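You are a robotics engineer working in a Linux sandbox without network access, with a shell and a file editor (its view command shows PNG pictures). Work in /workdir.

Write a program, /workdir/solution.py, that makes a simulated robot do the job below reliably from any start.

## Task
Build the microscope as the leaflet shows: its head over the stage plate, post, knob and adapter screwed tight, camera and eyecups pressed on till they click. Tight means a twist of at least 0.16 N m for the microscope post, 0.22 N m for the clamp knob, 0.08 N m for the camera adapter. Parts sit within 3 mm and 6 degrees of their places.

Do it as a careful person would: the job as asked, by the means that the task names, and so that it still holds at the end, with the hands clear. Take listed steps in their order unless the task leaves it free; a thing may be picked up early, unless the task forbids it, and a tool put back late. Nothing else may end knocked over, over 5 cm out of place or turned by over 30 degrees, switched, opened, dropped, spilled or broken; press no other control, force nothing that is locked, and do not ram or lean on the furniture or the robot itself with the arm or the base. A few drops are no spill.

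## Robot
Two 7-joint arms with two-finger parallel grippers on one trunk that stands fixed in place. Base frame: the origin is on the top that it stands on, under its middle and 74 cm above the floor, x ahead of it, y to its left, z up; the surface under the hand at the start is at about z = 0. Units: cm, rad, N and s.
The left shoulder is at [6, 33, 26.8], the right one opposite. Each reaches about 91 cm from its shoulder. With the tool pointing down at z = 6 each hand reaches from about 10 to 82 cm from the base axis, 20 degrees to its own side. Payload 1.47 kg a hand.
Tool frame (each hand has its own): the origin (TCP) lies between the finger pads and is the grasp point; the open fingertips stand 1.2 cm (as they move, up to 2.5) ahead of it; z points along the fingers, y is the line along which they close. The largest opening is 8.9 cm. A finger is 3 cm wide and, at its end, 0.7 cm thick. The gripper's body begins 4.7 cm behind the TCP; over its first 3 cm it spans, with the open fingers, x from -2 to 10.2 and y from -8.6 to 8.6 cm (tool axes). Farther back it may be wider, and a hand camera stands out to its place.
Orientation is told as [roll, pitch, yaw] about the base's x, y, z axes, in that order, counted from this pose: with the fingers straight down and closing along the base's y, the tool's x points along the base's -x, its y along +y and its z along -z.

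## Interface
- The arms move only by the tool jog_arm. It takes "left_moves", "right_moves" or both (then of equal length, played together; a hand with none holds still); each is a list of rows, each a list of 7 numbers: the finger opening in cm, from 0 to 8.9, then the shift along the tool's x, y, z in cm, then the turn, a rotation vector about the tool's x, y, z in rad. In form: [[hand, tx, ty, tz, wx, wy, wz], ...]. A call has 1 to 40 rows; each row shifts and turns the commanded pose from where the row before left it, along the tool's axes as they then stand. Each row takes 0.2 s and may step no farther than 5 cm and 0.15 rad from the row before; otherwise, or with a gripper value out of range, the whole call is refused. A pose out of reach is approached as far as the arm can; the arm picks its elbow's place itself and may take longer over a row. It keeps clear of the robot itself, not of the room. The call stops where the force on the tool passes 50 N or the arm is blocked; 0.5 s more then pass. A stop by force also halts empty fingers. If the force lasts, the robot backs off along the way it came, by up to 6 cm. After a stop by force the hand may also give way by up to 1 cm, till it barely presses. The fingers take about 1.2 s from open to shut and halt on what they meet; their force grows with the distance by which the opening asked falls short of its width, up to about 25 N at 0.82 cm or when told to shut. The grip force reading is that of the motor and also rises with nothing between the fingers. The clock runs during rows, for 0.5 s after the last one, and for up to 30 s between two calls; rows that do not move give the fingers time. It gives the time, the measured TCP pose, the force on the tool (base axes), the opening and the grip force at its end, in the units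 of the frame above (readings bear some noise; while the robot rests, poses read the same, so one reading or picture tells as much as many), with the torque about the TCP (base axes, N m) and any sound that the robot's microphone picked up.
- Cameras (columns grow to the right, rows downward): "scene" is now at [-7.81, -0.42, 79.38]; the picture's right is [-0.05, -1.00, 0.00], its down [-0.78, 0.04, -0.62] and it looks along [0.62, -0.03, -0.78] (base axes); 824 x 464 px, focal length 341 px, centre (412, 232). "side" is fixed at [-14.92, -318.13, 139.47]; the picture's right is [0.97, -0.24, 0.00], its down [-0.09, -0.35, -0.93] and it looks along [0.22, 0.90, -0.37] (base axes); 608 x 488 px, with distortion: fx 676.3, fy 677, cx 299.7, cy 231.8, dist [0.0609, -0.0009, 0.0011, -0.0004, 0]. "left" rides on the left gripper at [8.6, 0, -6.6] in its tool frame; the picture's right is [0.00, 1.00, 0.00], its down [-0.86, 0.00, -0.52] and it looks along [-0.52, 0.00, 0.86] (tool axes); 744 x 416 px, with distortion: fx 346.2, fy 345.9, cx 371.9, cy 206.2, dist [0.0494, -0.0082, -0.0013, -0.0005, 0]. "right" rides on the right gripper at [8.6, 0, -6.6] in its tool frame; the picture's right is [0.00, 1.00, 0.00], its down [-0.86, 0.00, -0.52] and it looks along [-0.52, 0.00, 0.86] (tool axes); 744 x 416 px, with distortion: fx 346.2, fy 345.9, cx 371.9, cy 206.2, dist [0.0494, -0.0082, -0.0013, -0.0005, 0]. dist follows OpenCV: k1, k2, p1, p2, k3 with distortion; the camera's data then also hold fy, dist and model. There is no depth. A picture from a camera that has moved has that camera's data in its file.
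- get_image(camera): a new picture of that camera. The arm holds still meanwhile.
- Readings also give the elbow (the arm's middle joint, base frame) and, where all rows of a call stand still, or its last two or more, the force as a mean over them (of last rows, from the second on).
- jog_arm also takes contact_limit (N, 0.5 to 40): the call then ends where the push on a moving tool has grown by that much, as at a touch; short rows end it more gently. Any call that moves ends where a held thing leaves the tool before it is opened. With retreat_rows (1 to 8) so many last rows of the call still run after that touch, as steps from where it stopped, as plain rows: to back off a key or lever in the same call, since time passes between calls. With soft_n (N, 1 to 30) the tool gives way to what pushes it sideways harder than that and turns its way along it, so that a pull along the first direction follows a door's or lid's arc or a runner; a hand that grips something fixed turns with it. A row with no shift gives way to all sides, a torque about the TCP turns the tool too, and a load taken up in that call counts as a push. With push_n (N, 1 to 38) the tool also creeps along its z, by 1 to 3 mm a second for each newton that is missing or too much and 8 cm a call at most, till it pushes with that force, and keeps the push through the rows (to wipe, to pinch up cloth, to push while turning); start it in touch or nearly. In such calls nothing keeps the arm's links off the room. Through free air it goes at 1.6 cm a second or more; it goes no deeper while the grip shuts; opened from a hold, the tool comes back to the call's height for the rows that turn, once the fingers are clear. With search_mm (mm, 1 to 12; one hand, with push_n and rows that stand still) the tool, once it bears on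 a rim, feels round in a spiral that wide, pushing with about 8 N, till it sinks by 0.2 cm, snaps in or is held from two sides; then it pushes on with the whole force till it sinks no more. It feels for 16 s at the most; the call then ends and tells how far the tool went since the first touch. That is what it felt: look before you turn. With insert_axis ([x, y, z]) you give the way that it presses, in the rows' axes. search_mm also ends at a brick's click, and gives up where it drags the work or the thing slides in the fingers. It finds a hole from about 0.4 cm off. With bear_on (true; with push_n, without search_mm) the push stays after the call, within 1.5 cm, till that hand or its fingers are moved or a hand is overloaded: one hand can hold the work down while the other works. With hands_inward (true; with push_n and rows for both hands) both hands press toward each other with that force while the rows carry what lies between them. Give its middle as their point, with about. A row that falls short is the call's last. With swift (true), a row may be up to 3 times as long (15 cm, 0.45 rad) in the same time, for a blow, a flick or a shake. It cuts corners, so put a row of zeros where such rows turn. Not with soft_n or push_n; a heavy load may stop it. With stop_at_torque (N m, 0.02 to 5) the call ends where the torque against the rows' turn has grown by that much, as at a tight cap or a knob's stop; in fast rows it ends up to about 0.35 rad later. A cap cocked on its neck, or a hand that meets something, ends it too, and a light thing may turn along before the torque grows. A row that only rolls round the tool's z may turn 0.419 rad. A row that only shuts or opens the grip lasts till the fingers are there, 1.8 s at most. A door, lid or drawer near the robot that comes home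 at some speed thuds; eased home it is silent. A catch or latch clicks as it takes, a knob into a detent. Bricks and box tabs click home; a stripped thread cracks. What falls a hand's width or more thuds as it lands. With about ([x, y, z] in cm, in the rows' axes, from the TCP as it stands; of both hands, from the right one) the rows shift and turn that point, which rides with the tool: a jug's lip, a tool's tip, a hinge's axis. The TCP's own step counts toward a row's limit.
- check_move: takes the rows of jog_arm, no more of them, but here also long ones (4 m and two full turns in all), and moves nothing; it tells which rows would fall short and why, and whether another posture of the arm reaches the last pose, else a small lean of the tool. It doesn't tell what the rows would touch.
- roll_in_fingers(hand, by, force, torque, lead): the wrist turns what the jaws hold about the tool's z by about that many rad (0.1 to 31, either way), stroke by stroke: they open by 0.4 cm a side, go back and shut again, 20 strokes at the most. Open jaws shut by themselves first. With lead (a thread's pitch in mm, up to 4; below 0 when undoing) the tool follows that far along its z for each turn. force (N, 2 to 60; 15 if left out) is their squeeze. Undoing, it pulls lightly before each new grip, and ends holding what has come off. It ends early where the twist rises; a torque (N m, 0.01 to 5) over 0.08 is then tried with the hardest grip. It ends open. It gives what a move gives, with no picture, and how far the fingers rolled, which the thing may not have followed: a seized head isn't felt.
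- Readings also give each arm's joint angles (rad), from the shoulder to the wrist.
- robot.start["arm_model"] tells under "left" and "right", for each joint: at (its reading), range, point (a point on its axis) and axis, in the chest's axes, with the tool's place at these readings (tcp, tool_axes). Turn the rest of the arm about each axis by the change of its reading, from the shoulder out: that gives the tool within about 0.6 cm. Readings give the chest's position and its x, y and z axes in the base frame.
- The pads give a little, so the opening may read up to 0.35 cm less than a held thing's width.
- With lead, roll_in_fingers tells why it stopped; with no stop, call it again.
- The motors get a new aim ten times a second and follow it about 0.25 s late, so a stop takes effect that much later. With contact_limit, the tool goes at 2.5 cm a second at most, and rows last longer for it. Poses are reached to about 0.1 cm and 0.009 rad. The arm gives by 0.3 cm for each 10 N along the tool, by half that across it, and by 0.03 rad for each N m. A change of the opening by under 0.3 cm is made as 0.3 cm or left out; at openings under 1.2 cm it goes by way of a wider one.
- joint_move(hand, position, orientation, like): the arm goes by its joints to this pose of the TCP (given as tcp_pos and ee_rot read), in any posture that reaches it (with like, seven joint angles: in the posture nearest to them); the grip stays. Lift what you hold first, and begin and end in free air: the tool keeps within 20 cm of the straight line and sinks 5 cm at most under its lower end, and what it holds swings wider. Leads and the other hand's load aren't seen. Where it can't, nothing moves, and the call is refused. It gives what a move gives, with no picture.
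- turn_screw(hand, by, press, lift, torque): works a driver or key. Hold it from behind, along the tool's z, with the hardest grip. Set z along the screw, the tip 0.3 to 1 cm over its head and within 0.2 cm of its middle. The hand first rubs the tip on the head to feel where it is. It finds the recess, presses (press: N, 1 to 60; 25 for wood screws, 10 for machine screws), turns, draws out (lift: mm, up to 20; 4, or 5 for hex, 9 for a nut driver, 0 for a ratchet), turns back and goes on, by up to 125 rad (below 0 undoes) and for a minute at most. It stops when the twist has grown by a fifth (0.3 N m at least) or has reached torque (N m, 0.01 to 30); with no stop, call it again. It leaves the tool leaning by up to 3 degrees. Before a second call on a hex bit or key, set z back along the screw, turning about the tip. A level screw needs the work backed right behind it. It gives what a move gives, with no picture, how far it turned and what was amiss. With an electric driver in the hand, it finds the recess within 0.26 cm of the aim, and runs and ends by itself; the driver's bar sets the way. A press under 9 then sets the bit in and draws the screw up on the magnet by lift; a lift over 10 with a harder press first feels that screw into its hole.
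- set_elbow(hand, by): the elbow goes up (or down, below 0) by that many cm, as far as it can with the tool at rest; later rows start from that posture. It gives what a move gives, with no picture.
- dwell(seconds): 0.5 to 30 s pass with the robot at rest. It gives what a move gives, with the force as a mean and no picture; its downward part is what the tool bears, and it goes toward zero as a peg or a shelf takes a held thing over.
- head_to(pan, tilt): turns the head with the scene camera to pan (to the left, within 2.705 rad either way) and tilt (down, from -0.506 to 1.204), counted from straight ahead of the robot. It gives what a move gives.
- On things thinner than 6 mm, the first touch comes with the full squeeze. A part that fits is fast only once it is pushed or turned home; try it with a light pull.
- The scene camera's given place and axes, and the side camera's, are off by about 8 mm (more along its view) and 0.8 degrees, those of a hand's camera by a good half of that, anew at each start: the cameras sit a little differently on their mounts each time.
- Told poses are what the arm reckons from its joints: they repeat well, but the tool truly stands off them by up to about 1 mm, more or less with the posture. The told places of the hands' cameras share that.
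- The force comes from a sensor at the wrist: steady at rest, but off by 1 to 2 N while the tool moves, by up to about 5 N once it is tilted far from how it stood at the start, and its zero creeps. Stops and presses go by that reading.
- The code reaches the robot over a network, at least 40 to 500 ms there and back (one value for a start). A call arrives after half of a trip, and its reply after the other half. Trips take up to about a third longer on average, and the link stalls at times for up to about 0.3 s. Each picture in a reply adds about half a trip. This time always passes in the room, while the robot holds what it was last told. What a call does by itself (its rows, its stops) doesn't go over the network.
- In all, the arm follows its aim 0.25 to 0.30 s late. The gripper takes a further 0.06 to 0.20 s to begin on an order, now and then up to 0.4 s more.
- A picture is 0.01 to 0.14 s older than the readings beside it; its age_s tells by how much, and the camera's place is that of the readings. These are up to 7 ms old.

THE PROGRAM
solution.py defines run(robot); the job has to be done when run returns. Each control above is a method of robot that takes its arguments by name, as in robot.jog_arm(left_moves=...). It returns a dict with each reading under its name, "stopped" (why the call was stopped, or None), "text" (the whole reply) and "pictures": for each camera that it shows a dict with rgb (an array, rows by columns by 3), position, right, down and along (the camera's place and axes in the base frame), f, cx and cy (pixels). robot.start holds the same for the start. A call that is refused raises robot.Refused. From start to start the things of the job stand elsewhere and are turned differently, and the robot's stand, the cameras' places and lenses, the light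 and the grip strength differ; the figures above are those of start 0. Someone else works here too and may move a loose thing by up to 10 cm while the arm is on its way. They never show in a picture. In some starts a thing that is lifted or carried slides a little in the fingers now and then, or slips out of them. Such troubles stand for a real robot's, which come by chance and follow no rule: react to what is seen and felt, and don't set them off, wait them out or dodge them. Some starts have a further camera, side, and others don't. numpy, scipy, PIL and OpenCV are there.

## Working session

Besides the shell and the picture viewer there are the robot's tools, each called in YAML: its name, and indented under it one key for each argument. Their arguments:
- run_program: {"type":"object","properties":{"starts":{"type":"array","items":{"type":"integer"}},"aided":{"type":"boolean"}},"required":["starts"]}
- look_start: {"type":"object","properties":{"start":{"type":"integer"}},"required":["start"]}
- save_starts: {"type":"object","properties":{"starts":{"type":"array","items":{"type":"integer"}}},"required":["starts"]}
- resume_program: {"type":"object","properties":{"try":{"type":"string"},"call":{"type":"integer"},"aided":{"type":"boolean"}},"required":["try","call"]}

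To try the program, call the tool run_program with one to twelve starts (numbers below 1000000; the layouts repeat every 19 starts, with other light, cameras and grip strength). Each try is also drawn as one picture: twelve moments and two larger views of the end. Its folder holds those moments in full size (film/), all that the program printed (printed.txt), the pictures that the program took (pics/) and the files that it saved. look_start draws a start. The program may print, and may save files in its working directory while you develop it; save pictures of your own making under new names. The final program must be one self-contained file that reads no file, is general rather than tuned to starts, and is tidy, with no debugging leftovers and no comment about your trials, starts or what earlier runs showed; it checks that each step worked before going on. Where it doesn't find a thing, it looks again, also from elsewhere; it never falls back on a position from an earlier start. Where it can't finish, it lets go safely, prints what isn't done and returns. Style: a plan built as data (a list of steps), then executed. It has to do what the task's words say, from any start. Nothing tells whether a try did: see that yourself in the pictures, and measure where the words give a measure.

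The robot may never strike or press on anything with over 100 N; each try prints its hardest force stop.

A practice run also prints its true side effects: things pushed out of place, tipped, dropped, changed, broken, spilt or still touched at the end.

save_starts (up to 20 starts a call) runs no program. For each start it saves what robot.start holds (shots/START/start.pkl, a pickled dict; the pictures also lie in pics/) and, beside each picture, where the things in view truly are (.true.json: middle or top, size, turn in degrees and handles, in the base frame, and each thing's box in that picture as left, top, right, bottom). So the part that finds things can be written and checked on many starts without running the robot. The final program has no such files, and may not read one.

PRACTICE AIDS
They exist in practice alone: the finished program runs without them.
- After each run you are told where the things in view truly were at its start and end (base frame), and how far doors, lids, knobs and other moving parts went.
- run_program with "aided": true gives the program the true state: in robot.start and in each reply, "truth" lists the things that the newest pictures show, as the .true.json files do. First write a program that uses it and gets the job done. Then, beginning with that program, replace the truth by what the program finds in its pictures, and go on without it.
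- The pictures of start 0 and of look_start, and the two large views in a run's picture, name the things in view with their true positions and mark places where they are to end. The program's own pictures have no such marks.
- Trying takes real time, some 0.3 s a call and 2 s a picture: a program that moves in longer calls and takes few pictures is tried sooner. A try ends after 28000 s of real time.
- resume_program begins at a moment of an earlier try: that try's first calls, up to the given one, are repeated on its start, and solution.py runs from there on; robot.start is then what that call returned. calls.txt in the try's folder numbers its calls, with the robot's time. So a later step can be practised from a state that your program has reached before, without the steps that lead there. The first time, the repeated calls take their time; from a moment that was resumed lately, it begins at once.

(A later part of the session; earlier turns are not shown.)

```bash
cd /workdir && cat src/a_*.py src/b_*.py src/c_*.py
```

```text
"""Builds the stereo microscope that the leaflet shows, step by step.

Every part has a solid model. The models are fitted to the edges in the hand cameras' pictures, and the
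same solids keep the arms clear of things. Lengths are in cm, angles in rad, poses are 4x4 matrices.
"""
import math
from contextlib import suppress
from dataclasses import dataclass, field
from functools import cache

import cv2
import numpy as np
from scipy.sparse.csgraph import shortest_path
from scipy.spatial.transform import Rotation

# ---------------------------------------------------------------- geometry

PI = math.pi
X, Y, Z = np.eye(3)
TOOL_DOWN = np.diag([-1.0, 1.0, -1.0])


def unit(v):
    v = np.asarray(v, float)
    return v / np.maximum(np.linalg.norm(v, axis=-1, keepdims=True), 1e-12)


def spin(vector):
    return Rotation.from_rotvec(vector).as_matrix()


def spin_vector(matrix):
    return Rotation.from_matrix(matrix).as_rotvec()


def angle_between(a, b):
    return math.acos(float(np.clip(unit(a) @ unit(b), -1, 1)))


def wrapped(angle):
    return (angle + PI) % (2 * PI) - PI


def pose(at=(0, 0, 0), axes=None):
    T = np.eye(4)
    T[:3, 3] = at
    if axes is not None:
        T[:3, :3] = axes
    return T


def turned(vector):
    return pose(axes=spin(vector))


def shifted(T, by):
    return pose(by) @ T


def inverse(T):
    return pose(-T[:3, :3].T @ T[:3, 3], T[:3, :3].T)


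def apply(T, points):
    return np.asarray(points, float) @ T[:3, :3].T + T[:3, 3]


def yaw_of(T):
    return math.atan2(T[1, 0], T[0, 0])


def swing(a, b):
    """The shortest turn that takes direction a to direction b."""
    axis = np.cross(a, b)
    if np.linalg.norm(axis) < 1e-9:
        axis = np.cross(a, X if abs(unit(a)[0]) < 0.9 else Y)
    return spin(unit(axis) * angle_between(a, b))


def between(A, B, share):
    turn = spin_vector(A[:3, :3].T @ B[:3, :3])
    return pose(A[:3, 3] + share * (B[:3, 3] - A[:3, 3]), A[:3, :3] @ spin(share * turn))


def gap(A, B):
    """Distance and angle between two poses."""
    return np.linalg.norm(A[:3, 3] - B[:3, 3]), np.linalg.norm(spin_vector(A[:3, :3].T @ B[:3, :3]))


class Solid:
    """A prism along its own z whose section is a rounded rectangle; hollow where it has a wall.

    It widens by `taper` for each cm along z. A `smooth` solid shows no crease against its own colour.
    """

    def __init__(self, colour, T, half, corner=0.0, wall=0.0, taper=0.0, smooth=False):
        self.colour, self.T, self.half, self.corner, self.wall = colour, T, np.array(half, float), corner, wall
        self.taper, self.smooth = taper, smooth
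        self.back = inverse(T)
        count = 36 if corner else 4
        angles = np.arange(count) * 2 * PI / count
        self.normals = np.c_[np.cos(angles), np.sin(angles)]
        self.offsets = np.abs(self.normals) @ (self.half[:2] - corner) + corner

    def outline(self, inset=0.0):
        """The section's corners; corner i lies between side i and side i + 1."""
        sides = np.stack([self.normals, np.roll(self.normals, -1, 0)], 1)
        offsets = np.stack([self.offsets, np.roll(self.offsets, -1)], 1) - inset
        return np.linalg.solve(sides, offsets[..., None])[..., 0]

    def rims(self, inset=0.0):
        """The corners of its two ends."""
        return np.array([np.c_[self.outline(inset - self.taper * z), np.full(len(self.normals), z)]
                         for z in (-self.half[2], self.half[2])])

    def distance(self, points):
        p = np.abs(apply(self.back, points))
        q = p[..., :2] - (self.half[:2] - self.corner)
        side = np.linalg.norm(np.maximum(q, 0), axis=-1) + np.minimum(q.max(-1), 0) - self.corner
        if self.wall:
            side = np.maximum(side, -side - self.wall)
        end = p[..., 2] - self.half[2]
        return np.hypot(np.maximum(side, 0), np.maximum(end, 0)) + np.minimum(np.maximum(side, end), 0)

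    def hit(self, eye, rays):
        """How far along each ray the solid is met (inf for a miss), and its outward normal there."""
        o, d = apply(self.back, eye), rays @ self.back[:3, :3].T
        faces = np.c_[self.normals, np.full(len(self.normals), -self.taper)]
        rate = d @ faces.T
        rate[np.abs(rate) < 1e-9] = 1e-9
        rise = np.where(np.abs(d[:, 2]) < 1e-9, 1e-9, d[:, 2])

        def span(inset):
            t = (self.offsets - inset - faces @ o) / rate
            enter, leave = np.where(rate < 0, t, -np.inf), np.where(rate > 0, t, np.inf)
            return enter.max(1), leave.min(1), faces[enter.argmax(1)], -faces[leave.argmin(1)]

        enter, leave, normal, _ = span(0.0)
        ends = (np.array([[-1.0], [1.0]]) * self.half[2] - o[2]) / rise
        normal = np.where((ends.min(0) > enter)[:, None], -np.sign(rise)[:, None] * Z, normal)
        enter, leave = np.maximum(enter, ends.min(0)), np.minimum(leave, ends.max(0))
        if self.wall:
            bore_enter, bore_leave, _, bore_normal = span(self.wall)
            hollow = (bore_enter < enter) & (enter < bore_leave)
            enter, normal = np.where(hollow, bore_leave, enter), np.where(hollow[:, None], bore_normal, normal)
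        return np.where((enter < leave) & (enter > 0), enter, np.inf), normal @ self.T[:3, :3].T

    def edges(self, eye, spacing):
        """Points on the rims, creases and outlines that an eye may see, and the edges' directions."""
        starts, ends, eye = [], [], apply(self.back, eye)
        for inset in (0.0, self.wall) if self.wall else (0.0,):
            for rim in self.rims(inset):
                starts.append(rim)
                ends.append(np.roll(rim, -1, 0))
        facing = self.normals @ eye[:2] > self.offsets + self.taper * eye[2]
        low, high = self.rims()[:, (facing != np.roll(facing, -1)) | (self.corner == 0)]
        starts.append(low)
        ends.append(high)
        starts, steps = np.vstack(starts), np.vstack(ends) - np.vstack(starts)
        reach = np.r_[0, np.cumsum(np.linalg.norm(steps, axis=1))]
        marks = np.arange(spacing / 2, reach[-1], spacing)
        i = np.searchsorted(reach, marks) - 1
        points = starts[i] + steps[i] * ((marks - reach[i]) / (reach[i + 1] - reach[i]))[:, None]
        return apply(self.T, points), unit(steps[i]) @ self.T[:3, :3].T

    def moved(self, T):
        return Solid(self.colour, T @ self.T, self.half, self.corner, self.wall, self.taper, self.smooth)

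    def filled(self):
        return Solid(self.colour, self.T, self.half, self.corner)


def block(colour, x, y, z, corner=0.0, wall=0.0, T=np.eye(4)):
    """A solid between the limits x, y and z of the frame T."""
    limits = np.array([x, y, z], float)
    return Solid(colour, T @ pose(limits.mean(1)), (limits[:, 1] - limits[:, 0]) / 2, corner, wall)


def rod(colour, start, end, radius, bore=0.0):
    """A round solid; start and end are points, or heights on the z axis."""
    start, end = (np.array(p, float) if np.ndim(p) else p * Z for p in (start, end))
    half = (radius, radius, np.linalg.norm(end - start) / 2)
    return Solid(colour, pose((start + end) / 2, swing(Z, end - start)), half, radius, radius - bore if bore else 0.0)


def bend(colour, *knots):
    """Smooth round solids through knots in the xz plane, each given as x, z and radius."""
    solids = []
    for (x0, z0, r0), (x1, z1, r1) in zip(knots, knots[1:]):
        shape = rod(colour, (x0, 0, z0), (x1, 0, z1), (r0 + r1) / 2)
        solids.append(Solid(colour, shape.T, shape.half, shape.corner, 0.0, (r1 - r0) / (2 * shape.half[2]), True))
    return solids


def first_hit(solids, eye, rays):
    """Depth, normal and index of the nearest solid along each ray (index -1 for none)."""
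    depth, normal, index = np.full(len(rays), np.inf), np.zeros((len(rays), 3)), np.full(len(rays), -1)
    for i, solid in enumerate(solids):
        to = solid.T[:3, 3] - eye
        near = np.flatnonzero(to @ to - (rays @ to) ** 2 <= solid.half @ solid.half)
        if len(near):
            t, n = solid.hit(eye, rays[near])
            nearer = t < depth[near]
            near = near[nearer]
            depth[near], normal[near], index[near] = t[nearer], n[nearer], i
    return depth, normal, index


# ---------------------------------------------------------------- the kit

MAT_TOP, MAT_HALF = 0.7, np.array([14.5, 32.0])
BASE_TOP, STUD_X, STAGE_X, SOCKET_Y = 1.6, -7.8, 0.6, 6.4
BRIDGE = pose((3.37, 0, 7.36), spin(Y * PI / 4))
TUBE_Y, TUBE_END = 3.1, 4.87
HOLDERS = ((10.6, -21.5), (10.6, -26.8))
EASEL_FACE = pose((9.2, 0, 0), spin(-Y * 0.47))


def socket(x, y, z):
    return [block('black', (x - a, x + a), (y - b, y + b), (z, z + 1.4)) for a, b in ((0.75, 1.02), (1.02, 0.75))]


# Each model stands on its own z = 0, the way up that it has in the finished microscope.
MODELS = {
    'mat': [block('green', (-14.5, 14.5), (-32, 32), (0, MAT_TOP), 1.0)],
    'fixtures': [*(s for x, y in HOLDERS for s in socket(x, y, MAT_TOP)),
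                 *(block('black', (x - 0.45, x + 0.45), (11.3, 15.0), (MAT_TOP, 1.15)) for x in (-6.0, 6.1)),
                 *(block('black', (x - 0.45, x + 0.45), (y, y + 0.5), (MAT_TOP, 1.9))
                   for x in (-6.0, 6.1) for y in (11.3, 14.5))],
    'leaflet': [block('white', (-0.2, 0), (-21, 21), (0, 29.7), T=EASEL_FACE)],
    'base': [block('white', (-11, 11), (-8.5, 8.5), (0, BASE_TOP), 2.25),
             rod('metal', (STUD_X, 0, BASE_TOP), (STUD_X, 0, BASE_TOP + 1.15), 0.45),
             rod('white', (STAGE_X, 0, BASE_TOP), (STAGE_X, 0, BASE_TOP + 0.3), 3.45, 3.05),
             *socket(STAGE_X, SOCKET_Y, BASE_TOP), *socket(STAGE_X, -SOCKET_Y, BASE_TOP)],
    'stage plate': [rod('black', 0, 0.8, 2.9)],
    'lamp': [block('black', (-0.585, 0.585), (-0.585, 0.585), (0, 3.4)),
             *bend('metal', (0, 3.4, 0.31), (0, 5.9, 0.31), (0.24, 6.6, 0.31), (0.62, 7.15, 0.31), (1.28, 7.09, 0.31)),
             *bend('blue', (1.18, 7.2, 0.51), (1.49, 6.81, 0.88), (2.42, 5.67, 0.88))],
    'post': [rod('metal', 0, 16.65, 1.245), rod('metal', 16.65, 18.05, 0.35)],
    'sleeve': [rod('black', 0, 11.0, 1.67, 1.33)],
    'focus arm': [rod('white', 0, 6.0, 1.97, 1.34), block('white', (1.6, 4.88), (-1.9, 1.9), (0, 6.0)),
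                  *(rod('black', (3.25, s * 2.2, 3.3), (3.25, s * 3.63, 3.3), 1.6) for s in (-1, 1)),
                  rod('white', (8.42, 0, 0), (8.42, 0, 1.8), 3.39, 2.68)],
    'knob': [rod('red', 0, 1.82, 1.78)],
    'head': [rod('black', 0, 4.0, 2.51), block('white', (-3.4, 3.4), (-2.9, 2.9), (4.0, 8.8), 0.5),
             rod('metal', 8.8, 9.6, 1.08), rod('black', 9.6, 9.61, 0.78),
             block('white', (-1.8, 1.8), (-4.8, 4.8), (-1.5, 1.5), 0.8, T=BRIDGE),
             *(rod('black', *apply(BRIDGE, [(0, y, 1.5), (0, y, TUBE_END)]), 1.52, 1.18) for y in (-TUBE_Y, TUBE_Y))],
    'adapter': [rod('metal', 0, 2.9, 1.7), rod('metal', 2.9, 3.78, 0.92), rod('black', 3.78, 3.79, 0.69)],
    'camera': [rod('blue', 0, 3.68, 1.97), rod('black', 3.68, 3.8, 1.49)],
    'eyepiece': [rod('metal', 0, 1.8, 1.1), rod('black', 1.8, 3.35, 1.54), rod('white', 3.35, 3.7, 1.54),
                 rod('black', 3.7, 4.37, 1.54), rod('black', 4.37, 4.99, 1.24), rod('blue', 4.99, 5.0, 1.0)],
    'eyecup': [rod('black', 0, 1.47, 1.72, 1.33), rod('metal', 1.47, 1.48, 1.72, 1.33)],
}
ROUND = {'stage plate', 'post', 'sleeve', 'knob', 'adapter', 'camera', 'eyepiece', 'eyecup'}


@cache
def hull_points(kind):
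    """The corners of a model's solids."""
    return np.vstack([apply(s.T, rim) for s in MODELS[kind] for rim in s.rims()])


@dataclass(eq=False)
class Thing:
    """A thing on the bench with its pose, as last seen.

    `sunk` is how far it must be drawn along its axis to be free; `failed` lists the hands and grips that failed on it.
    """
    kind: str
    T: np.ndarray
    built: bool = False
    sunk: float = 0.0
    failed: list = field(default_factory=list)

    def solids(self):
        return [s.moved(self.T) for s in MODELS[self.kind]]

    def middle(self):
        points = hull_points(self.kind)
        return apply(self.T, (points.min(0) + points.max(0)) / 2)


# ---------------------------------------------------------------- vision

COLOURS = ('black', 'white', 'blue', 'red', 'metal', 'green')
BLACK, WHITE, BLUE, RED, METAL, GREEN = range(len(COLOURS))


def ramp(value, low, high):
    return np.clip((value - low) / (high - low), 0, 1)


class View:
    """One picture with its camera. `mount` corrects the camera's told pose; `white` is its reading of white."""

    def __init__(self, picture, mount=np.eye(4), white=(180.0, 180.0, 180.0)):
        u, _, v = np.linalg.svd(np.array([picture['right'], picture['down'], picture['along']], float).T)
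        self.told = pose(picture['position'], u @ v)
        self.focal = np.array([picture['f'], picture.get('fy', picture['f'])], float)
        self.centre = np.array([picture['cx'], picture['cy']], float)
        self.distortion = np.array(picture.get('dist', [0.0] * 5), float)
        self.raw = np.asarray(picture['rgb'])[..., :3]
        self.size = np.array(self.raw.shape[1::-1])
        self.tool, self.screens = None, []
        self.set_mount(mount)
        self.set_white(white)

    def set_mount(self, mount):
        self.T = self.told @ mount
        self.eye = self.T[:3, 3]

    def set_white(self, white):
        self.rgb = cv2.GaussianBlur(self.raw.astype(np.float32), (0, 0), 0.6) / np.float32(white)
        r, g, b = cv2.split(cv2.GaussianBlur(self.rgb, (0, 0), 0.7))
        light = (r + g + b) / 3
        green = ramp((g - np.maximum(r, b)) / (g + 0.1), 0.07, 0.17)
        blue = ramp((b - np.maximum(r, g)) / (b + 0.1), 0.10, 0.22)
        red = ramp((r - np.maximum(g, b)) / (r + 0.1), 0.2, 0.35)
        grey = (1 - green) * (1 - blue) * (1 - red)
        sand = ramp((r + g - 2 * b) / (r + g + 0.2), 0.035, 0.07)
        black = grey * (1 - ramp(light, 0.33, 0.48)) * (1 - sand * ramp(light, 0.15, 0.3))
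        white = grey * ramp(light, 0.25, 0.45) * (1 - sand)
        metal = ramp(light, 0.1, 0.25) * (1 - blue) * (1 - red) * (1 - 0.7 * green) * (1 - 0.7 * sand)
        self.colour = np.stack([black, white, blue, red, metal, green])

    def project(self, points, T=None):
        p = apply(inverse(self.T if T is None else T), points)
        depth = np.maximum(p[..., 2], 1e-3)
        x, y = np.clip(p[..., 0] / depth, -1.6, 1.6), np.clip(p[..., 1] / depth, -1.6, 1.6)
        k1, k2, p1, p2, k3 = self.distortion
        rr = x * x + y * y
        gain = 1 + rr * (k1 + rr * (k2 + rr * k3))
        bent = [x * gain + 2 * p1 * x * y + p2 * (rr + 2 * x * x), y * gain + p1 * (rr + 2 * y * y) + 2 * p2 * x * y]
        return np.stack(bent, -1) * self.focal + self.centre

    def rays(self, pixels):
        K = np.array([[self.focal[0], 0, self.centre[0]], [0, self.focal[1], self.centre[1]], [0, 0, 1]])
        flat = cv2.undistortPoints(np.asarray(pixels, float).reshape(-1, 1, 2), K, self.distortion).reshape(-1, 2)
        return unit(np.c_[flat, np.ones(len(flat))]) @ self.T[:3, :3].T

    def on_level(self, pixels, z):
        rays = self.rays(pixels)
        return self.eye + rays * ((z - self.eye[2]) / rays[:, 2])[:, None]

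    def inside(self, pixels, margin=3):
        return ((pixels > margin) & (pixels < self.size - 1 - margin)).all(-1)

    def read(self, image, pixels):
        """Interpolated values of an image at a two-dimensional array of pixels."""
        grid = pixels.astype(np.float32) - np.float32(0.5)
        return cv2.remap(image, grid[..., 0], grid[..., 1], cv2.INTER_LINEAR, borderMode=cv2.BORDER_REPLICATE)


class Outline:
    """The edges of a model at pose T that one view can see, with the colour due on each side (-1: background)."""

    def __init__(self, view, solids, T, others=(), pitch=3.0):
        self.view = view
        eye = apply(inverse(T), view.eye)
        pixel = np.linalg.norm(eye) / view.focal[0]
        found = [s.edges(eye, pitch * pixel) for s in solids]
        points, along = (np.vstack([f[k] for f in found]) for k in (0, 1))
        owner = np.concatenate([np.full(len(f[0]), i) for i, f in enumerate(found)])
        depth, rays = np.linalg.norm(points - eye, axis=1), unit(points - eye)
        across = unit(np.cross(rays, along))
        keep = view.inside(view.project(apply(T, points))) & (np.abs((rays * along).sum(1)) < 0.97)
        colours = np.array([COLOURS.index(s.colour) for s in solids] + [-1])
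        screens = [s.moved(inverse(T)) for s in [*view.screens, *others]]
        sides = []
        for sign in (-1, 1):
            sides.append(first_hit(solids, eye, unit(rays + sign * across * 0.7 / view.focal[0])))
            keep &= first_hit(screens, eye, unit(rays + sign * across * 3.0 / view.focal[0]))[0] > depth - 0.3
        (t0, n0, i0), (t1, n1, i1) = sides
        keep &= np.maximum(t0, t1) > depth - 0.1
        keep &= (i0 == owner) | (i1 == owner)
        same = colours[i0] == colours[i1]
        keep &= ~same | ((n0 * n1).sum(1) < 0.8) & ~np.array([s.smooth for s in solids])[owner]
        self.points, self.across, self.owner = points[keep], across[keep], owner[keep]
        self.sides = np.c_[colours[i0], colours[i1]][keep]
        self.trust = np.where(same, 0.4, 1.0)[keep]

    def locate(self, T, camera=None):
        """The edge points' pixels and the unit normals there."""
        at = self.view.project(apply(T, self.points), camera)
        return at, unit(self.view.project(apply(T, self.points + 0.01 * self.across), camera) - at)

    def profile(self, T, reach):
        """Steps along each normal, the contrast there, and how well an edge there suits the model (0 to 1)."""
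        view = self.view
        self.at, self.normal = self.locate(T)
        steps = np.arange(-reach - 2, reach + 2.1, 0.5)
        line = self.at[:, None] + steps[:, None] * self.normal[:, None]
        sideways = (self.normal[:, ::-1] * [1, -1])[:, None]
        rgb = sum(view.read(view.rgb, line + k * sideways) for k in (-1, 0, 1)) / 3
        rise = rgb[:, 6:-2] - rgb[:, 2:-6]
        contrast = np.sqrt((rise ** 2).mean(-1))
        light = np.minimum(rgb[:, 8:].mean(-1), rgb[:, :-8].mean(-1))
        suits = 1 - np.exp(-np.maximum(contrast - 0.008, 0) / (0.025 + 0.07 * light))
        shares = {c: view.read(view.colour[c], line) for c in np.unique(self.sides) if c >= 0}
        for side, (own, other) in enumerate(((slice(None, -8), slice(8, None)), (slice(8, None), slice(None, -8)))):
            for c, share in shares.items():
                rows = self.sides[:, side] == c
                suits[rows] *= 0.2 + 0.8 * share[rows, own]
                rows &= self.sides[:, 1 - side] != c
                if c == BLACK:
                    suits[rows] *= np.where(rise[rows].mean(-1) * (1 - 2 * side) > 0, 1.0, 0.2)
                if c != METAL:
                    suits[rows] *= 1 - 0.6 * share[rows, other]
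        return steps[4:-4], contrast, suits

    def search(self, T, reach):
        """Finds up to three likely edges within `reach` pixels of each point."""
        steps, contrast, suits = self.profile(T, reach + 0.5)
        before, middle, after = contrast[:, :-2], contrast[:, 1:-1], contrast[:, 2:]
        worth = np.where((middle >= before) & (middle > after), suits[:, 1:-1], 0)
        offset = steps[1:-1] + 0.25 * (before - after) / np.minimum(before - 2 * middle + after, -1e-6)
        best = np.argsort(-worth, 1)[:, :3]
        self.offsets, self.worth = np.take_along_axis(offset, best, 1), np.take_along_axis(worth, best, 1)

    def slip(self, T, camera=None):
        """How far each point has moved along its normal since the search."""
        return ((self.view.project(apply(T, self.points), camera) - self.at) * self.normal).sum(1)

    def match(self, slip, spread):
        """Each point's miss from its likeliest edge, and the weight that it deserves."""
        miss = self.offsets - slip[:, None]
        weight = self.worth * np.exp(-0.5 * (miss / spread) ** 2)
        best = weight.argmax(1)[:, None]
        return np.take_along_axis(miss, best, 1)[:, 0], np.take_along_axis(weight, best, 1)[:, 0] * self.trust


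def nudged(T, by):
    """T shifted by by[:3] and turned by by[3:], in its own axes."""
    return T @ pose(by[:3], spin(by[3:]))


def settle(outlines, slips, spread, prior, start=None):
    """The parameters for which slips(parameters), a list with one array an outline, meets the found edges.

    `prior` holds the parameters' likely sizes. Returns them with their covariance.
    """
    count = len(prior)
    values = np.zeros(count) if start is None else start
    base = slips(values)
    jacobian = np.stack([np.concatenate(slips(values + 1e-4 * e)) - np.concatenate(base) for e in np.eye(count)], 1) / 1e-4
    for _ in range(5):
        miss, weight = map(np.concatenate, zip(*(o.match(s, spread) for o, s in zip(outlines, slips(values)))))
        weighted = jacobian.T * weight
        information = weighted @ jacobian + np.diag(1 / prior ** 2)
        values = values + np.linalg.solve(information, weighted @ miss - values / prior ** 2)
    return values, np.linalg.inv(information)


def outlines_of(views, solids, T, others=()):
    return [o for o in (Outline(view, solids, T, others) for view in views) if len(o.points) >= 12]


def support(outlines, slips):
    """The share of the model's visible edges that lie on edges in the pictures; small solids count for more."""
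    owner = np.concatenate([o.owner for o in outlines])
    matched = np.bincount(owner, np.concatenate([o.match(slip, 1.0)[1] for o, slip in zip(outlines, slips)]))
    due = np.bincount(owner, np.concatenate([o.trust for o in outlines]))
    return (matched / np.sqrt(due + 3)).sum() / (1 + (due / np.sqrt(due + 3)).sum())


def fit(views, solids, T, prior, others=(), reaches=(6, 3, 2)):
    """Moves a model from pose T until its edges meet those in the views.

    `prior` tells how far T may be off: along and about the axes of T, or as a 6 x n matrix whose columns are
    the motions that are free. Returns the pose and its support.
    """
    freedom = np.diag(prior) if np.ndim(prior) == 1 else np.asarray(prior)
    values, strength = np.zeros(freedom.shape[1]), 0.0
    for reach in reaches:
        now = nudged(T, freedom @ values)
        outlines = outlines_of(views, solids, now, others)
        if not outlines:
            return now, 0.0
        for outline in outlines:
            outline.search(now, reach)

        def slips(trial):
            return [o.slip(nudged(T, freedom @ trial)) for o in outlines]

        values, _ = settle(outlines, slips, max(0.7, reach / 2.5), np.full(len(values), 0.5), values)
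        strength = support(outlines, slips(values))
    return nudged(T, freedom @ values), strength


class Chart:
    """The colours of several views laid onto level planes over a piece of the bench, to seek models in."""

    def __init__(self, views, low, high, cell=0.25, ground=lambda xy: 0.0):
        self.views, self.low, self.cell = views, np.array(low, float), cell
        self.grid = np.stack(np.meshgrid(*(np.arange(a, b, cell) for a, b in zip(low, high)), indexing='ij'), -1)
        self.ground = np.broadcast_to(ground(self.grid), self.grid.shape[:2])
        self.masks, self.levels = [self.unscreened(view) for view in views], {}

    @staticmethod
    def unscreened(view):
        u, v = np.meshgrid(np.arange(2, view.size[0], 4), np.arange(2, view.size[1], 4))
        free = first_hit(view.screens, view.eye, view.rays(np.stack([u, v], -1)))[2].reshape(u.shape) < 0
        return cv2.resize(cv2.erode(free.astype(np.float32), np.ones((3, 3))), tuple(view.size))

    def level(self, z):
        """Each colour's share at height z over the ground; where no view sees, all are zero."""
        if z not in self.levels:
            points = np.dstack([self.grid, self.ground + z])
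            total, count = np.zeros((len(COLOURS), *self.ground.shape), np.float32), 0.05
            for view, mask in zip(self.views, self.masks):
                pixels = view.project(points)
                sharpness = (25 / np.linalg.norm(points - view.eye, axis=-1)) ** 3
                weight = (view.inside(pixels) * view.read(mask, pixels) * sharpness).astype(np.float32)
                total += np.stack([view.read(share, pixels) for share in view.colour]) * weight
                count = count + weight
            self.levels[z] = total / count
        return self.levels[z]

    def probes(self, solids):
        """Points on a model's top with their colours, and points around it that should lack them."""
        corners = np.vstack([s.T[:3, 3] + sign * np.abs(s.T[:3, :3]) @ s.half for s in solids for sign in (-1, 1)])
        low, high = corners.min(0)[:2], corners.max(0)[:2]
        pitch = max(0.22, math.sqrt(np.prod(high - low)) / 16)
        flat = np.stack(np.meshgrid(*(np.arange(a - 3 * pitch, b + 3 * pitch, pitch) for a, b in zip(low, high))), -1)
        flat = flat.reshape(-1, 2)
        depth, _, index = first_hit(solids, 1e4 * Z, unit(np.c_[flat, np.full(len(flat), -1e4)]))
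        on = index >= 0
        apart = np.linalg.norm(flat[:, None] - flat[on], axis=-1)
        nearest = np.flatnonzero(on)[apart.argmin(1)]
        around = (apart.min(1) > 1.3 * pitch) & (apart.min(1) < 3.1 * pitch)
        colours = np.array([COLOURS.index(s.colour) for s in solids])[index[nearest]]
        weights = np.where(on, 1 / np.sqrt(np.bincount(index[on]) + 1)[index[nearest]], 0)
        weights = weights / weights.sum() - 0.6 * around / around.sum()
        used = weights != 0
        return flat[used], np.round(2 * (1e4 - depth[nearest]))[used] / 2, colours[used], weights[used]

    def seek(self, solids, yaws=(0.0,), count=4, apart=2.0, allowed=True):
        """The likeliest places of a model that rests on the ground, as (score, pose)."""
        flat, heights, colours, weights = self.probes(solids)
        pad = int(np.linalg.norm(flat, axis=1).max() / self.cell) + 2
        rows, columns = self.ground.shape
        padded = {key: np.pad(self.level(key[0])[key[1]], pad) for key in set(zip(heights, colours))}
        best, best_yaw = np.full((rows, columns), -1.0), np.zeros((rows, columns))
        for yaw in yaws:
            score = np.zeros((rows, columns), np.float32)
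            cells = np.round(flat @ spin(Z * yaw)[:2, :2].T / self.cell).astype(int) + pad
            for (i, j), z, colour, weight in zip(cells, heights, colours, weights):
                score += np.float32(weight) * padded[z, colour][i:i + rows, j:j + columns]
            best_yaw[score > best] = yaw
            best = np.maximum(best, score)
        best, found = np.where(allowed, best, -1), []
        for _ in range(count):
            cell = np.unravel_index(best.argmax(), best.shape)
            found.append((best[cell], pose((*self.grid[cell], self.ground[cell]), spin(Z * best_yaw[cell]))))
            best[np.linalg.norm(self.grid - self.grid[cell], axis=-1) < apart] = -1
        return found
```

```bash
cd /workdir && cat src/d_*.py src/e_*.py
```

```text
# ---------------------------------------------------------------- arms and hands

CAMERA_MOUNT = pose((8.6, 0, -6.6), np.array([[0, 1, 0], [-0.8556, 0, -0.5176], [-0.5176, 0, 0.8556]]).T)
WIDE_OPEN = 8.9
ARM_ROOM = 1.0


class Trouble(Exception):
    """A move or a check did not come out as it should."""


class NoWay(Trouble):
    """A hand can't get where it should."""


def fingertip(opening):
    """How far the fingertips stand ahead of the TCP; they swing on links 5.5 cm long."""
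    return math.sqrt(5.5 ** 2 - (opening / 2 - 0.893) ** 2) - 3.0


def finger_solids(opening):
    """What the fingers hide from their own camera, in the tool's frame."""
    tip, half = fingertip(opening), opening / 2
    return [block('black', (-1.55, 1.55), sorted((s * (half - 0.03), s * (half + thick))), (tip - back, tip - front))
            for s in (-1, 1) for thick, front, back in ((0.75, -0.05, 1.3), (1.35, 1.2, 3.6), (3.0, 3.6, 7.0))]


def gripper_balls(opening):
    """Rows of x, y, z and radius that fill the gripper, in the tool's frame."""
    tip, half = fingertip(opening), opening / 2
    balls = [(9.1, 0, -7.9, 2.0), (6.6, 0, -10.1, 0.8), (5, 0, -11.2, 0.8), (0, 0, -6.7, 2.1), (0, 0, -17, 4.0)]
    for s in (-1, 1):
        balls += [(x, s * (half + 0.33), tip - back, 0.33)
                  for x in np.linspace(-1.2, 1.2, 5) for back in (0.3, 0.9, 1.5, 2.2, 2.9, 3.5)]
        balls += [(x, s * (half + 0.7), tip - back, 0.6) for x in (-0.8, 0, 0.8) for back in (1.8, 2.7, 3.6)]
        balls += [(x, s * (half + 1.1), tip - back, 0.9) for x in (-0.7, 0.7) for back in (4.4, 5.8)]
        balls += [(0, s * (half + out), tip - back, 1.0) for out, back in ((2.1, 5.4), (3.1, 6.3), (4.2, 7.1))]
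        balls += [(x, s * y, -5.4, 0.85) for x in (-1.2, 1.2) for y in (0.7, 2.3, 4.0)]
        balls += [(0, s * 3, -6.8, 2.2), (0, s * 2.2, -10, 3.1), (0, s * 1.5, -13.5, 3.8), (0, s * 4.2, -16.8, 1.3),
                  (-4.3, s * 0.9, -9.7, 2.3)]
    return np.array(balls)


@cache
def model_balls(kind):
    """Small balls on a model's rims and along its solids."""
    balls = []
    for s in MODELS[kind]:
        radius = min(0.4, s.half.min())
        if radius > 0.05:
            ring = s.outline(radius)[::3 if s.corner else 1]
            for z in np.linspace(-1, 1, 2 + int(s.half[2])) * (s.half[2] - radius):
                balls.append(np.c_[apply(s.T, np.c_[ring, np.full(len(ring), z)]), np.full(len(ring), radius)])
    return np.vstack(balls)


def carried(balls, poses):
    """The balls' middles for each of the poses."""
    return balls[:, :3] @ poses[:, :3, :3].transpose(0, 2, 1) + poses[:, None, :3, 3]


def clearance(solids, points, radii, enough=3.0):
    """For each row of balls, the smallest gap to any solid, or `enough` if that is less."""
    gaps = np.full(len(points), enough)
    low, high = (points - radii[:, None]).min(1), (points + radii[:, None]).max(1)
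    for solid in solids:
        middle, reach = solid.T[:3, 3], np.abs(solid.T[:3, :3]) @ solid.half
        rows = np.maximum(low - middle - reach, middle - reach - high).max(1) < np.maximum(gaps, 0)
        if rows.any():
            gaps[rows] = np.minimum(gaps[rows], (solid.distance(points[rows]) - radii).min(1))
    return gaps


class Arm:
    """The kinematics and the bulk of one arm."""

    def __init__(self, start, side):
        model = start['arm_model'][side]
        chest = pose(start['chest position'], np.array(start['chest axes']).T)
        self.at, self.limits = np.array(model['at']), np.array(model['range'])
        self.points, self.axes = apply(chest, model['point']), unit(np.array(model['axis']) @ chest[:3, :3].T)
        self.rest = chest @ pose(model['tcp'], np.array(model['tool_axes']).T)
        self.cross = np.array([np.cross(axis, np.eye(3)).T for axis in self.axes])
        P, A, down = self.points, self.axes, self.rest[:3, 2]
        upper, fore = unit(P[2] - P[1]), A[4] * np.sign(A[4] @ (P[4] - P[3]))
        runs = [(0, P[1] - 22 * Z, P[1], 6.3), (1, P[1] - 8 * A[1], P[1] + 4 * A[1], 5.8),
                (1, P[1] - 7 * A[1], P[1] + 14 * upper, 5.5), (2, P[1] + 14 * upper, P[1] + 21 * upper, 5.3),
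                (2, P[3] - 6 * A[3], P[3] + 6 * A[3], 5.5), (3, P[4] - 33 * fore - 5 * A[3], P[4] - 26 * fore, 5.5),
                (3, P[4] - 26 * fore, P[4] - 14 * fore, 4.8), (4, P[4] - 13 * fore, P[4] - 6 * fore - 5.5 * A[5], 4.4),
                (4, P[4] - 6 * A[5], P[4] + A[5], 4.4), (5, P[4], P[6] - 9.7 * down, 4.5),
                (5, P[6] - 11 * down, P[6] - 4 * down, 4.3)]
        balls = [(link, *(a + share * (b - a)), radius) for link, a, b, radius in runs for share in (0, 0.33, 0.67, 1)]
        self.links, self.balls = np.array(balls)[:, 0].astype(int), np.array(balls)[:, 1:]

    def frames(self, joints):
        """How each link has moved from its pose at the start, for each row of joint angles."""
        turn = (np.atleast_2d(joints) - self.at)[..., None, None]
        own = np.tile(np.eye(4), (len(turn), 7, 1, 1))
        own[..., :3, :3] += np.sin(turn) * self.cross + (1 - np.cos(turn)) * (self.cross @ self.cross)
        own[..., :3, 3] = self.points - np.einsum('nkij,kj->nki', own[..., :3, :3], self.points)
        for k in range(1, 7):
            own[:, k] = own[:, k - 1] @ own[:, k]
        return own

    def tools(self, joints):
        return self.frames(joints)[:, 6] @ self.rest

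    def bulk(self, joints):
        frames = self.frames(joints)[:, self.links]
        return np.einsum('nmij,mj->nmi', frames[..., :3, :3], self.balls[:, :3]) + frames[..., :3, 3]

    def solve(self, tools, seeds=None):
        """Joint angles with the elbow up for each tool pose, and whether they reach it."""
        if seeds is None:
            wrist = tools[:, :3, 3] - 22 * tools[:, :3, 2] - self.points[1]
            joints = np.tile([0, 0.3, 0, 1.6, 0, 1.2, 0], (len(tools), 1))
            joints[:, 0] = np.arctan2(wrist[:, 1], wrist[:, 0]) * np.sign(self.axes[0, 2])
            now = self.tools(joints)[:, :3, :3]
            twist = now.transpose(0, 2, 1) @ tools[:, :3, :3]
            roll = np.arctan2(twist[:, 1, 0] - twist[:, 0, 1], twist[:, 0, 0] + twist[:, 1, 1])
            joints[:, 6] = roll * np.sign(self.axes[6] @ self.rest[:3, 2])
        else:
            joints = np.array(np.broadcast_to(seeds, (len(tools), 7)))
        error, busy = np.zeros(len(tools)), np.arange(len(tools))
        for _ in range(30):
            frames = self.frames(joints[busy])
            now = frames[:, 6] @ self.rest
            axes = np.einsum('nkij,kj->nki', frames[..., :3, :3], self.axes)
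            points = np.einsum('nkij,kj->nki', frames[..., :3, :3], self.points) + frames[..., :3, 3]
            jacobian = np.concatenate([np.cross(axes, now[:, None, :3, 3] - points) / 20, axes], 2)
            jacobian[:, 2] = 0
            miss = np.c_[(tools[busy, :3, 3] - now[:, :3, 3]) / 20,
                         spin_vector(tools[busy, :3, :3] @ now[:, :3, :3].transpose(0, 2, 1))]
            normal = jacobian.transpose(0, 2, 1) @ jacobian + 1e-3 * np.eye(6)
            step = (jacobian @ np.linalg.solve(normal, miss[..., None]))[..., 0]
            joints[busy] += step / np.maximum(1, np.abs(step).max(1, keepdims=True) / 0.5)
            joints[busy, 3] = np.clip(joints[busy, 3], 0.55, 2.9)
            error[busy] = np.linalg.norm(miss, axis=1)
            busy = busy[error[busy] > 2e-4]
            if not len(busy):
                break
        if seeds is None:
            joints[:, [4, 6]] = wrapped(joints[:, [4, 6]])
        within = ((joints > self.limits[:, 0] + 0.08) & (joints < self.limits[:, 1] - 0.08)).all(1)
        return joints, within & (error < 2e-3)


class Hand:
    """One arm's gripper and camera. `readings` is shared by both hands and holds the robot's latest reply."""

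    def __init__(self, robot, side, readings):
        self.robot, self.side, self.readings = robot, side, readings
        self.arm = Arm(robot.start, side)
        self.outward = 1 if side == 'left' else -1
        self.mount, self.white = np.eye(4), np.full(3, 180.0)
        self.correction = np.eye(4)
        self.opening, self.loose_opening = WIDE_OPEN, WIDE_OPEN
        self.load, self.grip, self.load_width, self.least_width = None, None, 0.0, 0.0
        self.sounds = ''

    def reading(self, name):
        return np.array(self.readings[f'{self.side}_{name}'], float)

    @property
    def joints(self):
        return self.reading('joint angles')

    @property
    def width(self):
        return float(np.clip(self.reading('grip_width'), 0, WIDE_OPEN))

    @property
    def told(self):
        return pose(self.reading('tcp_pos'), Rotation.from_euler('xyz', self.reading('ee_rot')).as_matrix() @ TOOL_DOWN)

    @property
    def T(self):
        """The tool's pose in the frame that this hand's camera measures in."""
        return self.correction @ self.told

    def call(self, control, **arguments):
        try:
            reply = getattr(self.robot, control)(**arguments)
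        except self.robot.Refused as refusal:
            raise NoWay(f'{control} was refused: {refusal}') from refusal
        self.readings.update(reply)
        self.sounds += str(reply.get('heard', ''))
        return reply

    def check_load(self):
        if self.load and self.width < self.least_width:
            raise Trouble(f'the {self.load.kind} has slipped')

    def look(self):
        picture = self.call('get_image', camera=self.side)['pictures'][self.side]
        view = View(picture, self.mount, self.white)
        view.tool = view.told @ inverse(CAMERA_MOUNT)
        view.screens = [s.moved(view.tool) for s in finger_solids(self.width)]
        self.correction = view.tool @ inverse(self.told)
        return view

    def rows(self, way, stride=2.5, here=None):
        """The rows of jog_arm that take the tool straight through the poses of `way`."""
        rows, here = [], self.T if here is None else here
        for goal in way:
            distance, angle = gap(here, goal)
            count = max(1, math.ceil(max(distance / stride, angle / min(0.12, 0.1 * stride))))
            stops = [between(here, goal, k / count) for k in range(count + 1)]
            for a, b in zip(stops, stops[1:]):
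                step = inverse(a) @ b
                rows.append([self.opening, *map(float, step[:3, 3]), *map(float, spin_vector(step[:3, :3]))])
            here = goal
        return rows

    def jog(self, rows, **options):
        """Plays rows; returns why they were stopped, or None."""
        for first in range(0, len(rows), 40):
            stopped = self.call('jog_arm', **{f'{self.side}_moves': rows[first:first + 40]}, **options)['stopped']
            self.check_load()
            if stopped:
                return stopped
        return None

    def move(self, *way, stride=2.5, **options):
        return self.jog(self.rows(way, stride), **options)

    def still(self, count=1):
        return [[self.opening, 0, 0, 0, 0, 0, 0]] * count

    def press(self, direction, force, rows=3, **options):
        """Creeps along a direction of the base frame until the tool pushes with the force."""
        return self.jog(self.still(rows), push_n=force, insert_axis=(self.T[:3, :3].T @ direction).tolist(), **options)

    def set_opening(self, opening):
        if abs(opening - self.opening) > 0.05:
            self.opening = float(opening)
            self.jog(self.still())

    def swing_to(self, joints, splits=3):
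        """Goes by the joints to a posture; a swing that is refused is made in two halves."""
        tool = self.arm.tools(joints)[0]
        angles = Rotation.from_matrix(tool[:3, :3] @ TOOL_DOWN).as_euler('xyz')
        self.correction = np.eye(4)
        try:
            stopped = self.call('joint_move', hand=self.side, position=tool[:3, 3].tolist(), orientation=angles.tolist(),
                                like=[float(q) for q in joints])['stopped']
        except NoWay:
            if not splits:
                raise
            for posture in ((self.joints + joints) / 2, joints):
                self.swing_to(posture, splits - 1)
            return
        self.check_load()
        if stopped:
            raise Trouble(stopped)

# ---------------------------------------------------------------- the bench and ways across it

WALL_FROM_MAT = 58.0
TRAVEL_ROOM, LEAST_ROOM = 2.0, 1.05


class Bench:
    """What is known to stand on the bench and around it, and where the hands can go."""

    def __init__(self, hands):
        self.hands, self.things, self.room, self.unseen = hands, [], [], []
        self.built = {}

    def set_room(self, mat):
        """The bench top, the head camera's mast, and the wall with its switch box to the left of the mat."""
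        self.room = [block('white', (-30, 120), (-120, 120), (-20, 0)), block('black', (-25, 1), (-5, 5), (0, 90)),
                     block('white', (-110, 100), (WALL_FROM_MAT, 90), (0, 120), T=mat),
                     block('white', (-27, 25), (WALL_FROM_MAT - 5, 90), (36, 70), T=mat)]

    def all(self, kind):
        return [thing for thing in self.things if thing.kind == kind]

    def one(self, kind):
        return self.all(kind)[0]

    def loose(self, kind=None):
        return [thing for thing in self.things if thing.kind in GRIPS and not thing.built and kind in (None, thing.kind)]

    def seat_of(self, step):
        return self.built[step.host].T @ step.seat

    def other(self, hand):
        return self.hands[self.hands[0] is hand]

    def solids(self, but=()):
        loads = [hand.load for hand in self.hands]
        return [s for thing in self.things if thing not in but and thing not in loads for s in thing.solids()]

    def ground(self, xy):
        """The height of what a small thing would rest on at xy: the bench, the mat or the base."""
        points, height = np.concatenate([xy, np.zeros_like(xy[..., :1])], -1), 0.0
        for kind, half, top in (('mat', MAT_HALF, MAT_TOP), ('base', (11, 8.5), MAT_TOP + BASE_TOP)):
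            for thing in self.all(kind):
                height = np.where((np.abs(apply(inverse(thing.T), points)[..., :2]) < half).all(-1), top, height)
        return height

    def gripper_room(self, tools, opening, but=(), extra=()):
        balls = gripper_balls(opening)
        solids = [*self.solids(but), *extra, *self.room, *self.unseen]
        return clearance(solids, carried(balls, tools), balls[:, 3])

    def load_room(self, kind, poses, but=()):
        balls = model_balls(kind)
        return clearance([*self.solids(but), *self.room, *self.unseen], carried(balls, poses), balls[:, 3])

    def arm_room(self, hand, joints):
        """How clear the links are of the room, of their own pedestal and of things, beyond a margin."""
        arm = hand.arm
        moving, bulk = arm.links > 0, arm.bulk(joints)
        room = clearance([*self.solids(), *self.room, *self.unseen], bulk[:, moving], arm.balls[moving, 3], 6.0)
        pedestal = rod('white', arm.points[1] * (1, 1, 0), arm.points[1] + 4 * Z, 9.0)
        balls = gripper_balls(WIDE_OPEN)
        own = clearance([pedestal], carried(balls, arm.tools(joints)), balls[:, 3], 6.0)
        return np.minimum(room, own) - ARM_ROOM

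    def mutual_room(self, hand, joints):
        """How clear this arm is of the other one, beyond a margin."""
        other, balls = self.other(hand), gripper_balls(WIDE_OPEN)
        balls = np.vstack([balls[balls[:, 3] >= 1], [(0, y, 0, 2.5) for y in (-4, 0, 4)]])
        mine, theirs = (np.concatenate([h.arm.bulk(q), carried(balls, h.arm.tools(q))], 1)
                        for h, q in ((hand, joints), (other, other.joints)))
        radii = np.r_[hand.arm.balls[:, 3], balls[:, 3]]
        gaps = np.linalg.norm(mine[:, :, None] - theirs[0], axis=-1) - radii[:, None] - radii
        return gaps.min((1, 2)) - 3.0

    def travel_room(self, hand, joints):
        """How clear the arm, the gripper and its load are of everything, in each posture."""
        tools = hand.arm.tools(joints)
        room = np.minimum(self.gripper_room(tools, hand.width), self.mutual_room(hand, joints))
        room = np.minimum(room, self.arm_room(hand, joints) + 1.0)
        if hand.load:
            room = np.minimum(room, self.load_room(hand.load.kind, tools @ inverse(hand.grip)))
        return room

    def route(self, hand, goal, room, gain):
        """Postures through which the joints can go straight to the posture `goal` with so much room.

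        Where an end is tight, the room must grow by `gain` for each cm away from it.
        """
        start, arm = hand.joints, hand.arm
        ends = np.array([start, goal])
        tools = arm.tools(ends)
        lifts = [(0, 0, 8), (0, 0, 16), (-6, 0, 14), (-10, 0, 24), (0, 0, 26)]
        raised, reached = arm.solve(np.array([shifted(T, lift) for T in tools for lift in lifts]),
                                    np.repeat(ends, len(lifts), 0))
        high = [[share * start[0] + (1 - share) * goal[0], -0.1, 0, 1.7, 0, 1.5, roll]
                for share in (0, 0.5, 1) for roll in (start[6], goal[6])]
        nodes = np.vstack([ends, raised[reached], high])
        end_room = np.minimum(self.travel_room(hand, ends) - 0.3, room)
        cost = np.linalg.norm((nodes[:, None] - nodes) * (1.5, 1.5, 1, 1.2, 0.6, 0.6, 0.3), axis=-1) + 0.3
        passed = set()

        def passable(i, j):
            count = 3 + int(np.abs((nodes[j] - nodes[i]) * (2, 2, 1, 1.5, 1, 1, 0.5)).sum() / 0.06)
            postures = np.linspace(nodes[i], nodes[j], count)
            away = np.linalg.norm(arm.tools(postures)[:, None, :3, 3] - tools[:, :3, 3], axis=-1)
            wanted = np.minimum((end_room + gain * np.maximum(away - 1, 0)).min(1), room)
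            return (self.travel_room(hand, postures) >= wanted).all()

        while True:
            lengths, previous = shortest_path(np.where(np.isfinite(cost), cost, 0), indices=0, return_predecessors=True)
            if not np.isfinite(lengths[1]):
                return None
            path = [1]
            while path[0]:
                path.insert(0, previous[path[0]])
            for i, j in zip(path, path[1:]):
                if (i, j) not in passed and not passable(i, j):
                    cost[i, j] = cost[j, i] = np.inf
                    break
                passed.add((i, j))
            else:
                return nodes[path]

    def travel(self, hand, goal):
        """Takes a hand to the posture `goal`; False, with no move, where there is no way."""
        routes = (self.route(hand, goal, *wish) for wish in ((TRAVEL_ROOM, 0.25), (TRAVEL_ROOM, 0.03), (LEAST_ROOM, 0.03)))
        route = next((route for route in routes if route is not None), None)
        if route is None:
            return False
        for a, b in zip(route, route[1:]):
            hops = math.ceil(np.abs((b - a) * (1, 1, 1, 1, 0.8, 0.8, 0.3)).max() / 0.9)
            for posture in np.linspace(a, b, hops + 1)[1:]:
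                hand.swing_to(posture)
        return True

    def postures(self, hand, tools, seeds=None):
        """Joint angles for each tool pose and how awkward they are; inf where the arm can't take the pose."""
        q, reached = hand.arm.solve(tools, seeds)
        room = self.arm_room(hand, q)
        cost = (ramp(room, 3, 0) + 2 * ramp(q[:, 3], 1.1, 0.55) + 3 * ramp(np.abs(q[:, 5]), 0.6, 0.15)
                + 2 * ramp(np.abs(q[:, [4, 6]]), 2.3, 3.0).sum(1) + 0.3 * np.abs(q[:, 4]) + 0.1 * np.abs(q[:, 6]))
        return q, np.where(reached & (room > 0), cost, np.inf)

    def go_to_any(self, hand, tools, costs=0.0):
        """Takes a hand to the handiest of several tool poses; returns its index, or None if none can be reached."""
        tools = np.asarray(tools)
        joints, cost = self.postures(hand, tools)
        room = self.travel_room(hand, joints)
        cost = cost + costs + 0.25 * np.abs(joints - hand.joints).sum(1) + 8 * ramp(room, TRAVEL_ROOM, LEAST_ROOM)
        cost[room < LEAST_ROOM] = np.inf
        for index in np.argsort(cost)[:6]:
            if np.isfinite(cost[index]) and self.travel(hand, joints[index]):
                return index
        return None

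    def park(self, hand):
        """Takes a hand up and out to its own side, unless it is there."""
        side = min(42.0, self.one('mat').T[1, 3] + 38) if hand.outward > 0 else -50.0
        places = np.array([(33, side, 42), (38, side - 4 * hand.outward, 46), (30, side - 9 * hand.outward, 48)])
        if np.linalg.norm(hand.T[:3, 3] - places, axis=1).min() > 3:
            tools = [pose(place, spin(Z * yaw) @ TOOL_DOWN) for place in places for yaw in np.arange(8) * PI / 4]
            if self.go_to_any(hand, tools, np.repeat([0, 2, 4], 8)) is None:
                raise NoWay(f'the {hand.side} hand finds no way aside')

    def give_way_to(self, hand):
        self.park(self.other(hand))


def vantage(target, distance, heading, dip):
    """The tool pose from which the hand's camera looks at a target along a heading, dipped below the level."""
    along = spin(Z * heading) @ spin(Y * dip) @ X
    right = spin(Z * heading) @ Y
    return pose(target - distance * along, np.c_[right, np.cross(along, right), along]) @ inverse(CAMERA_MOUNT)
```

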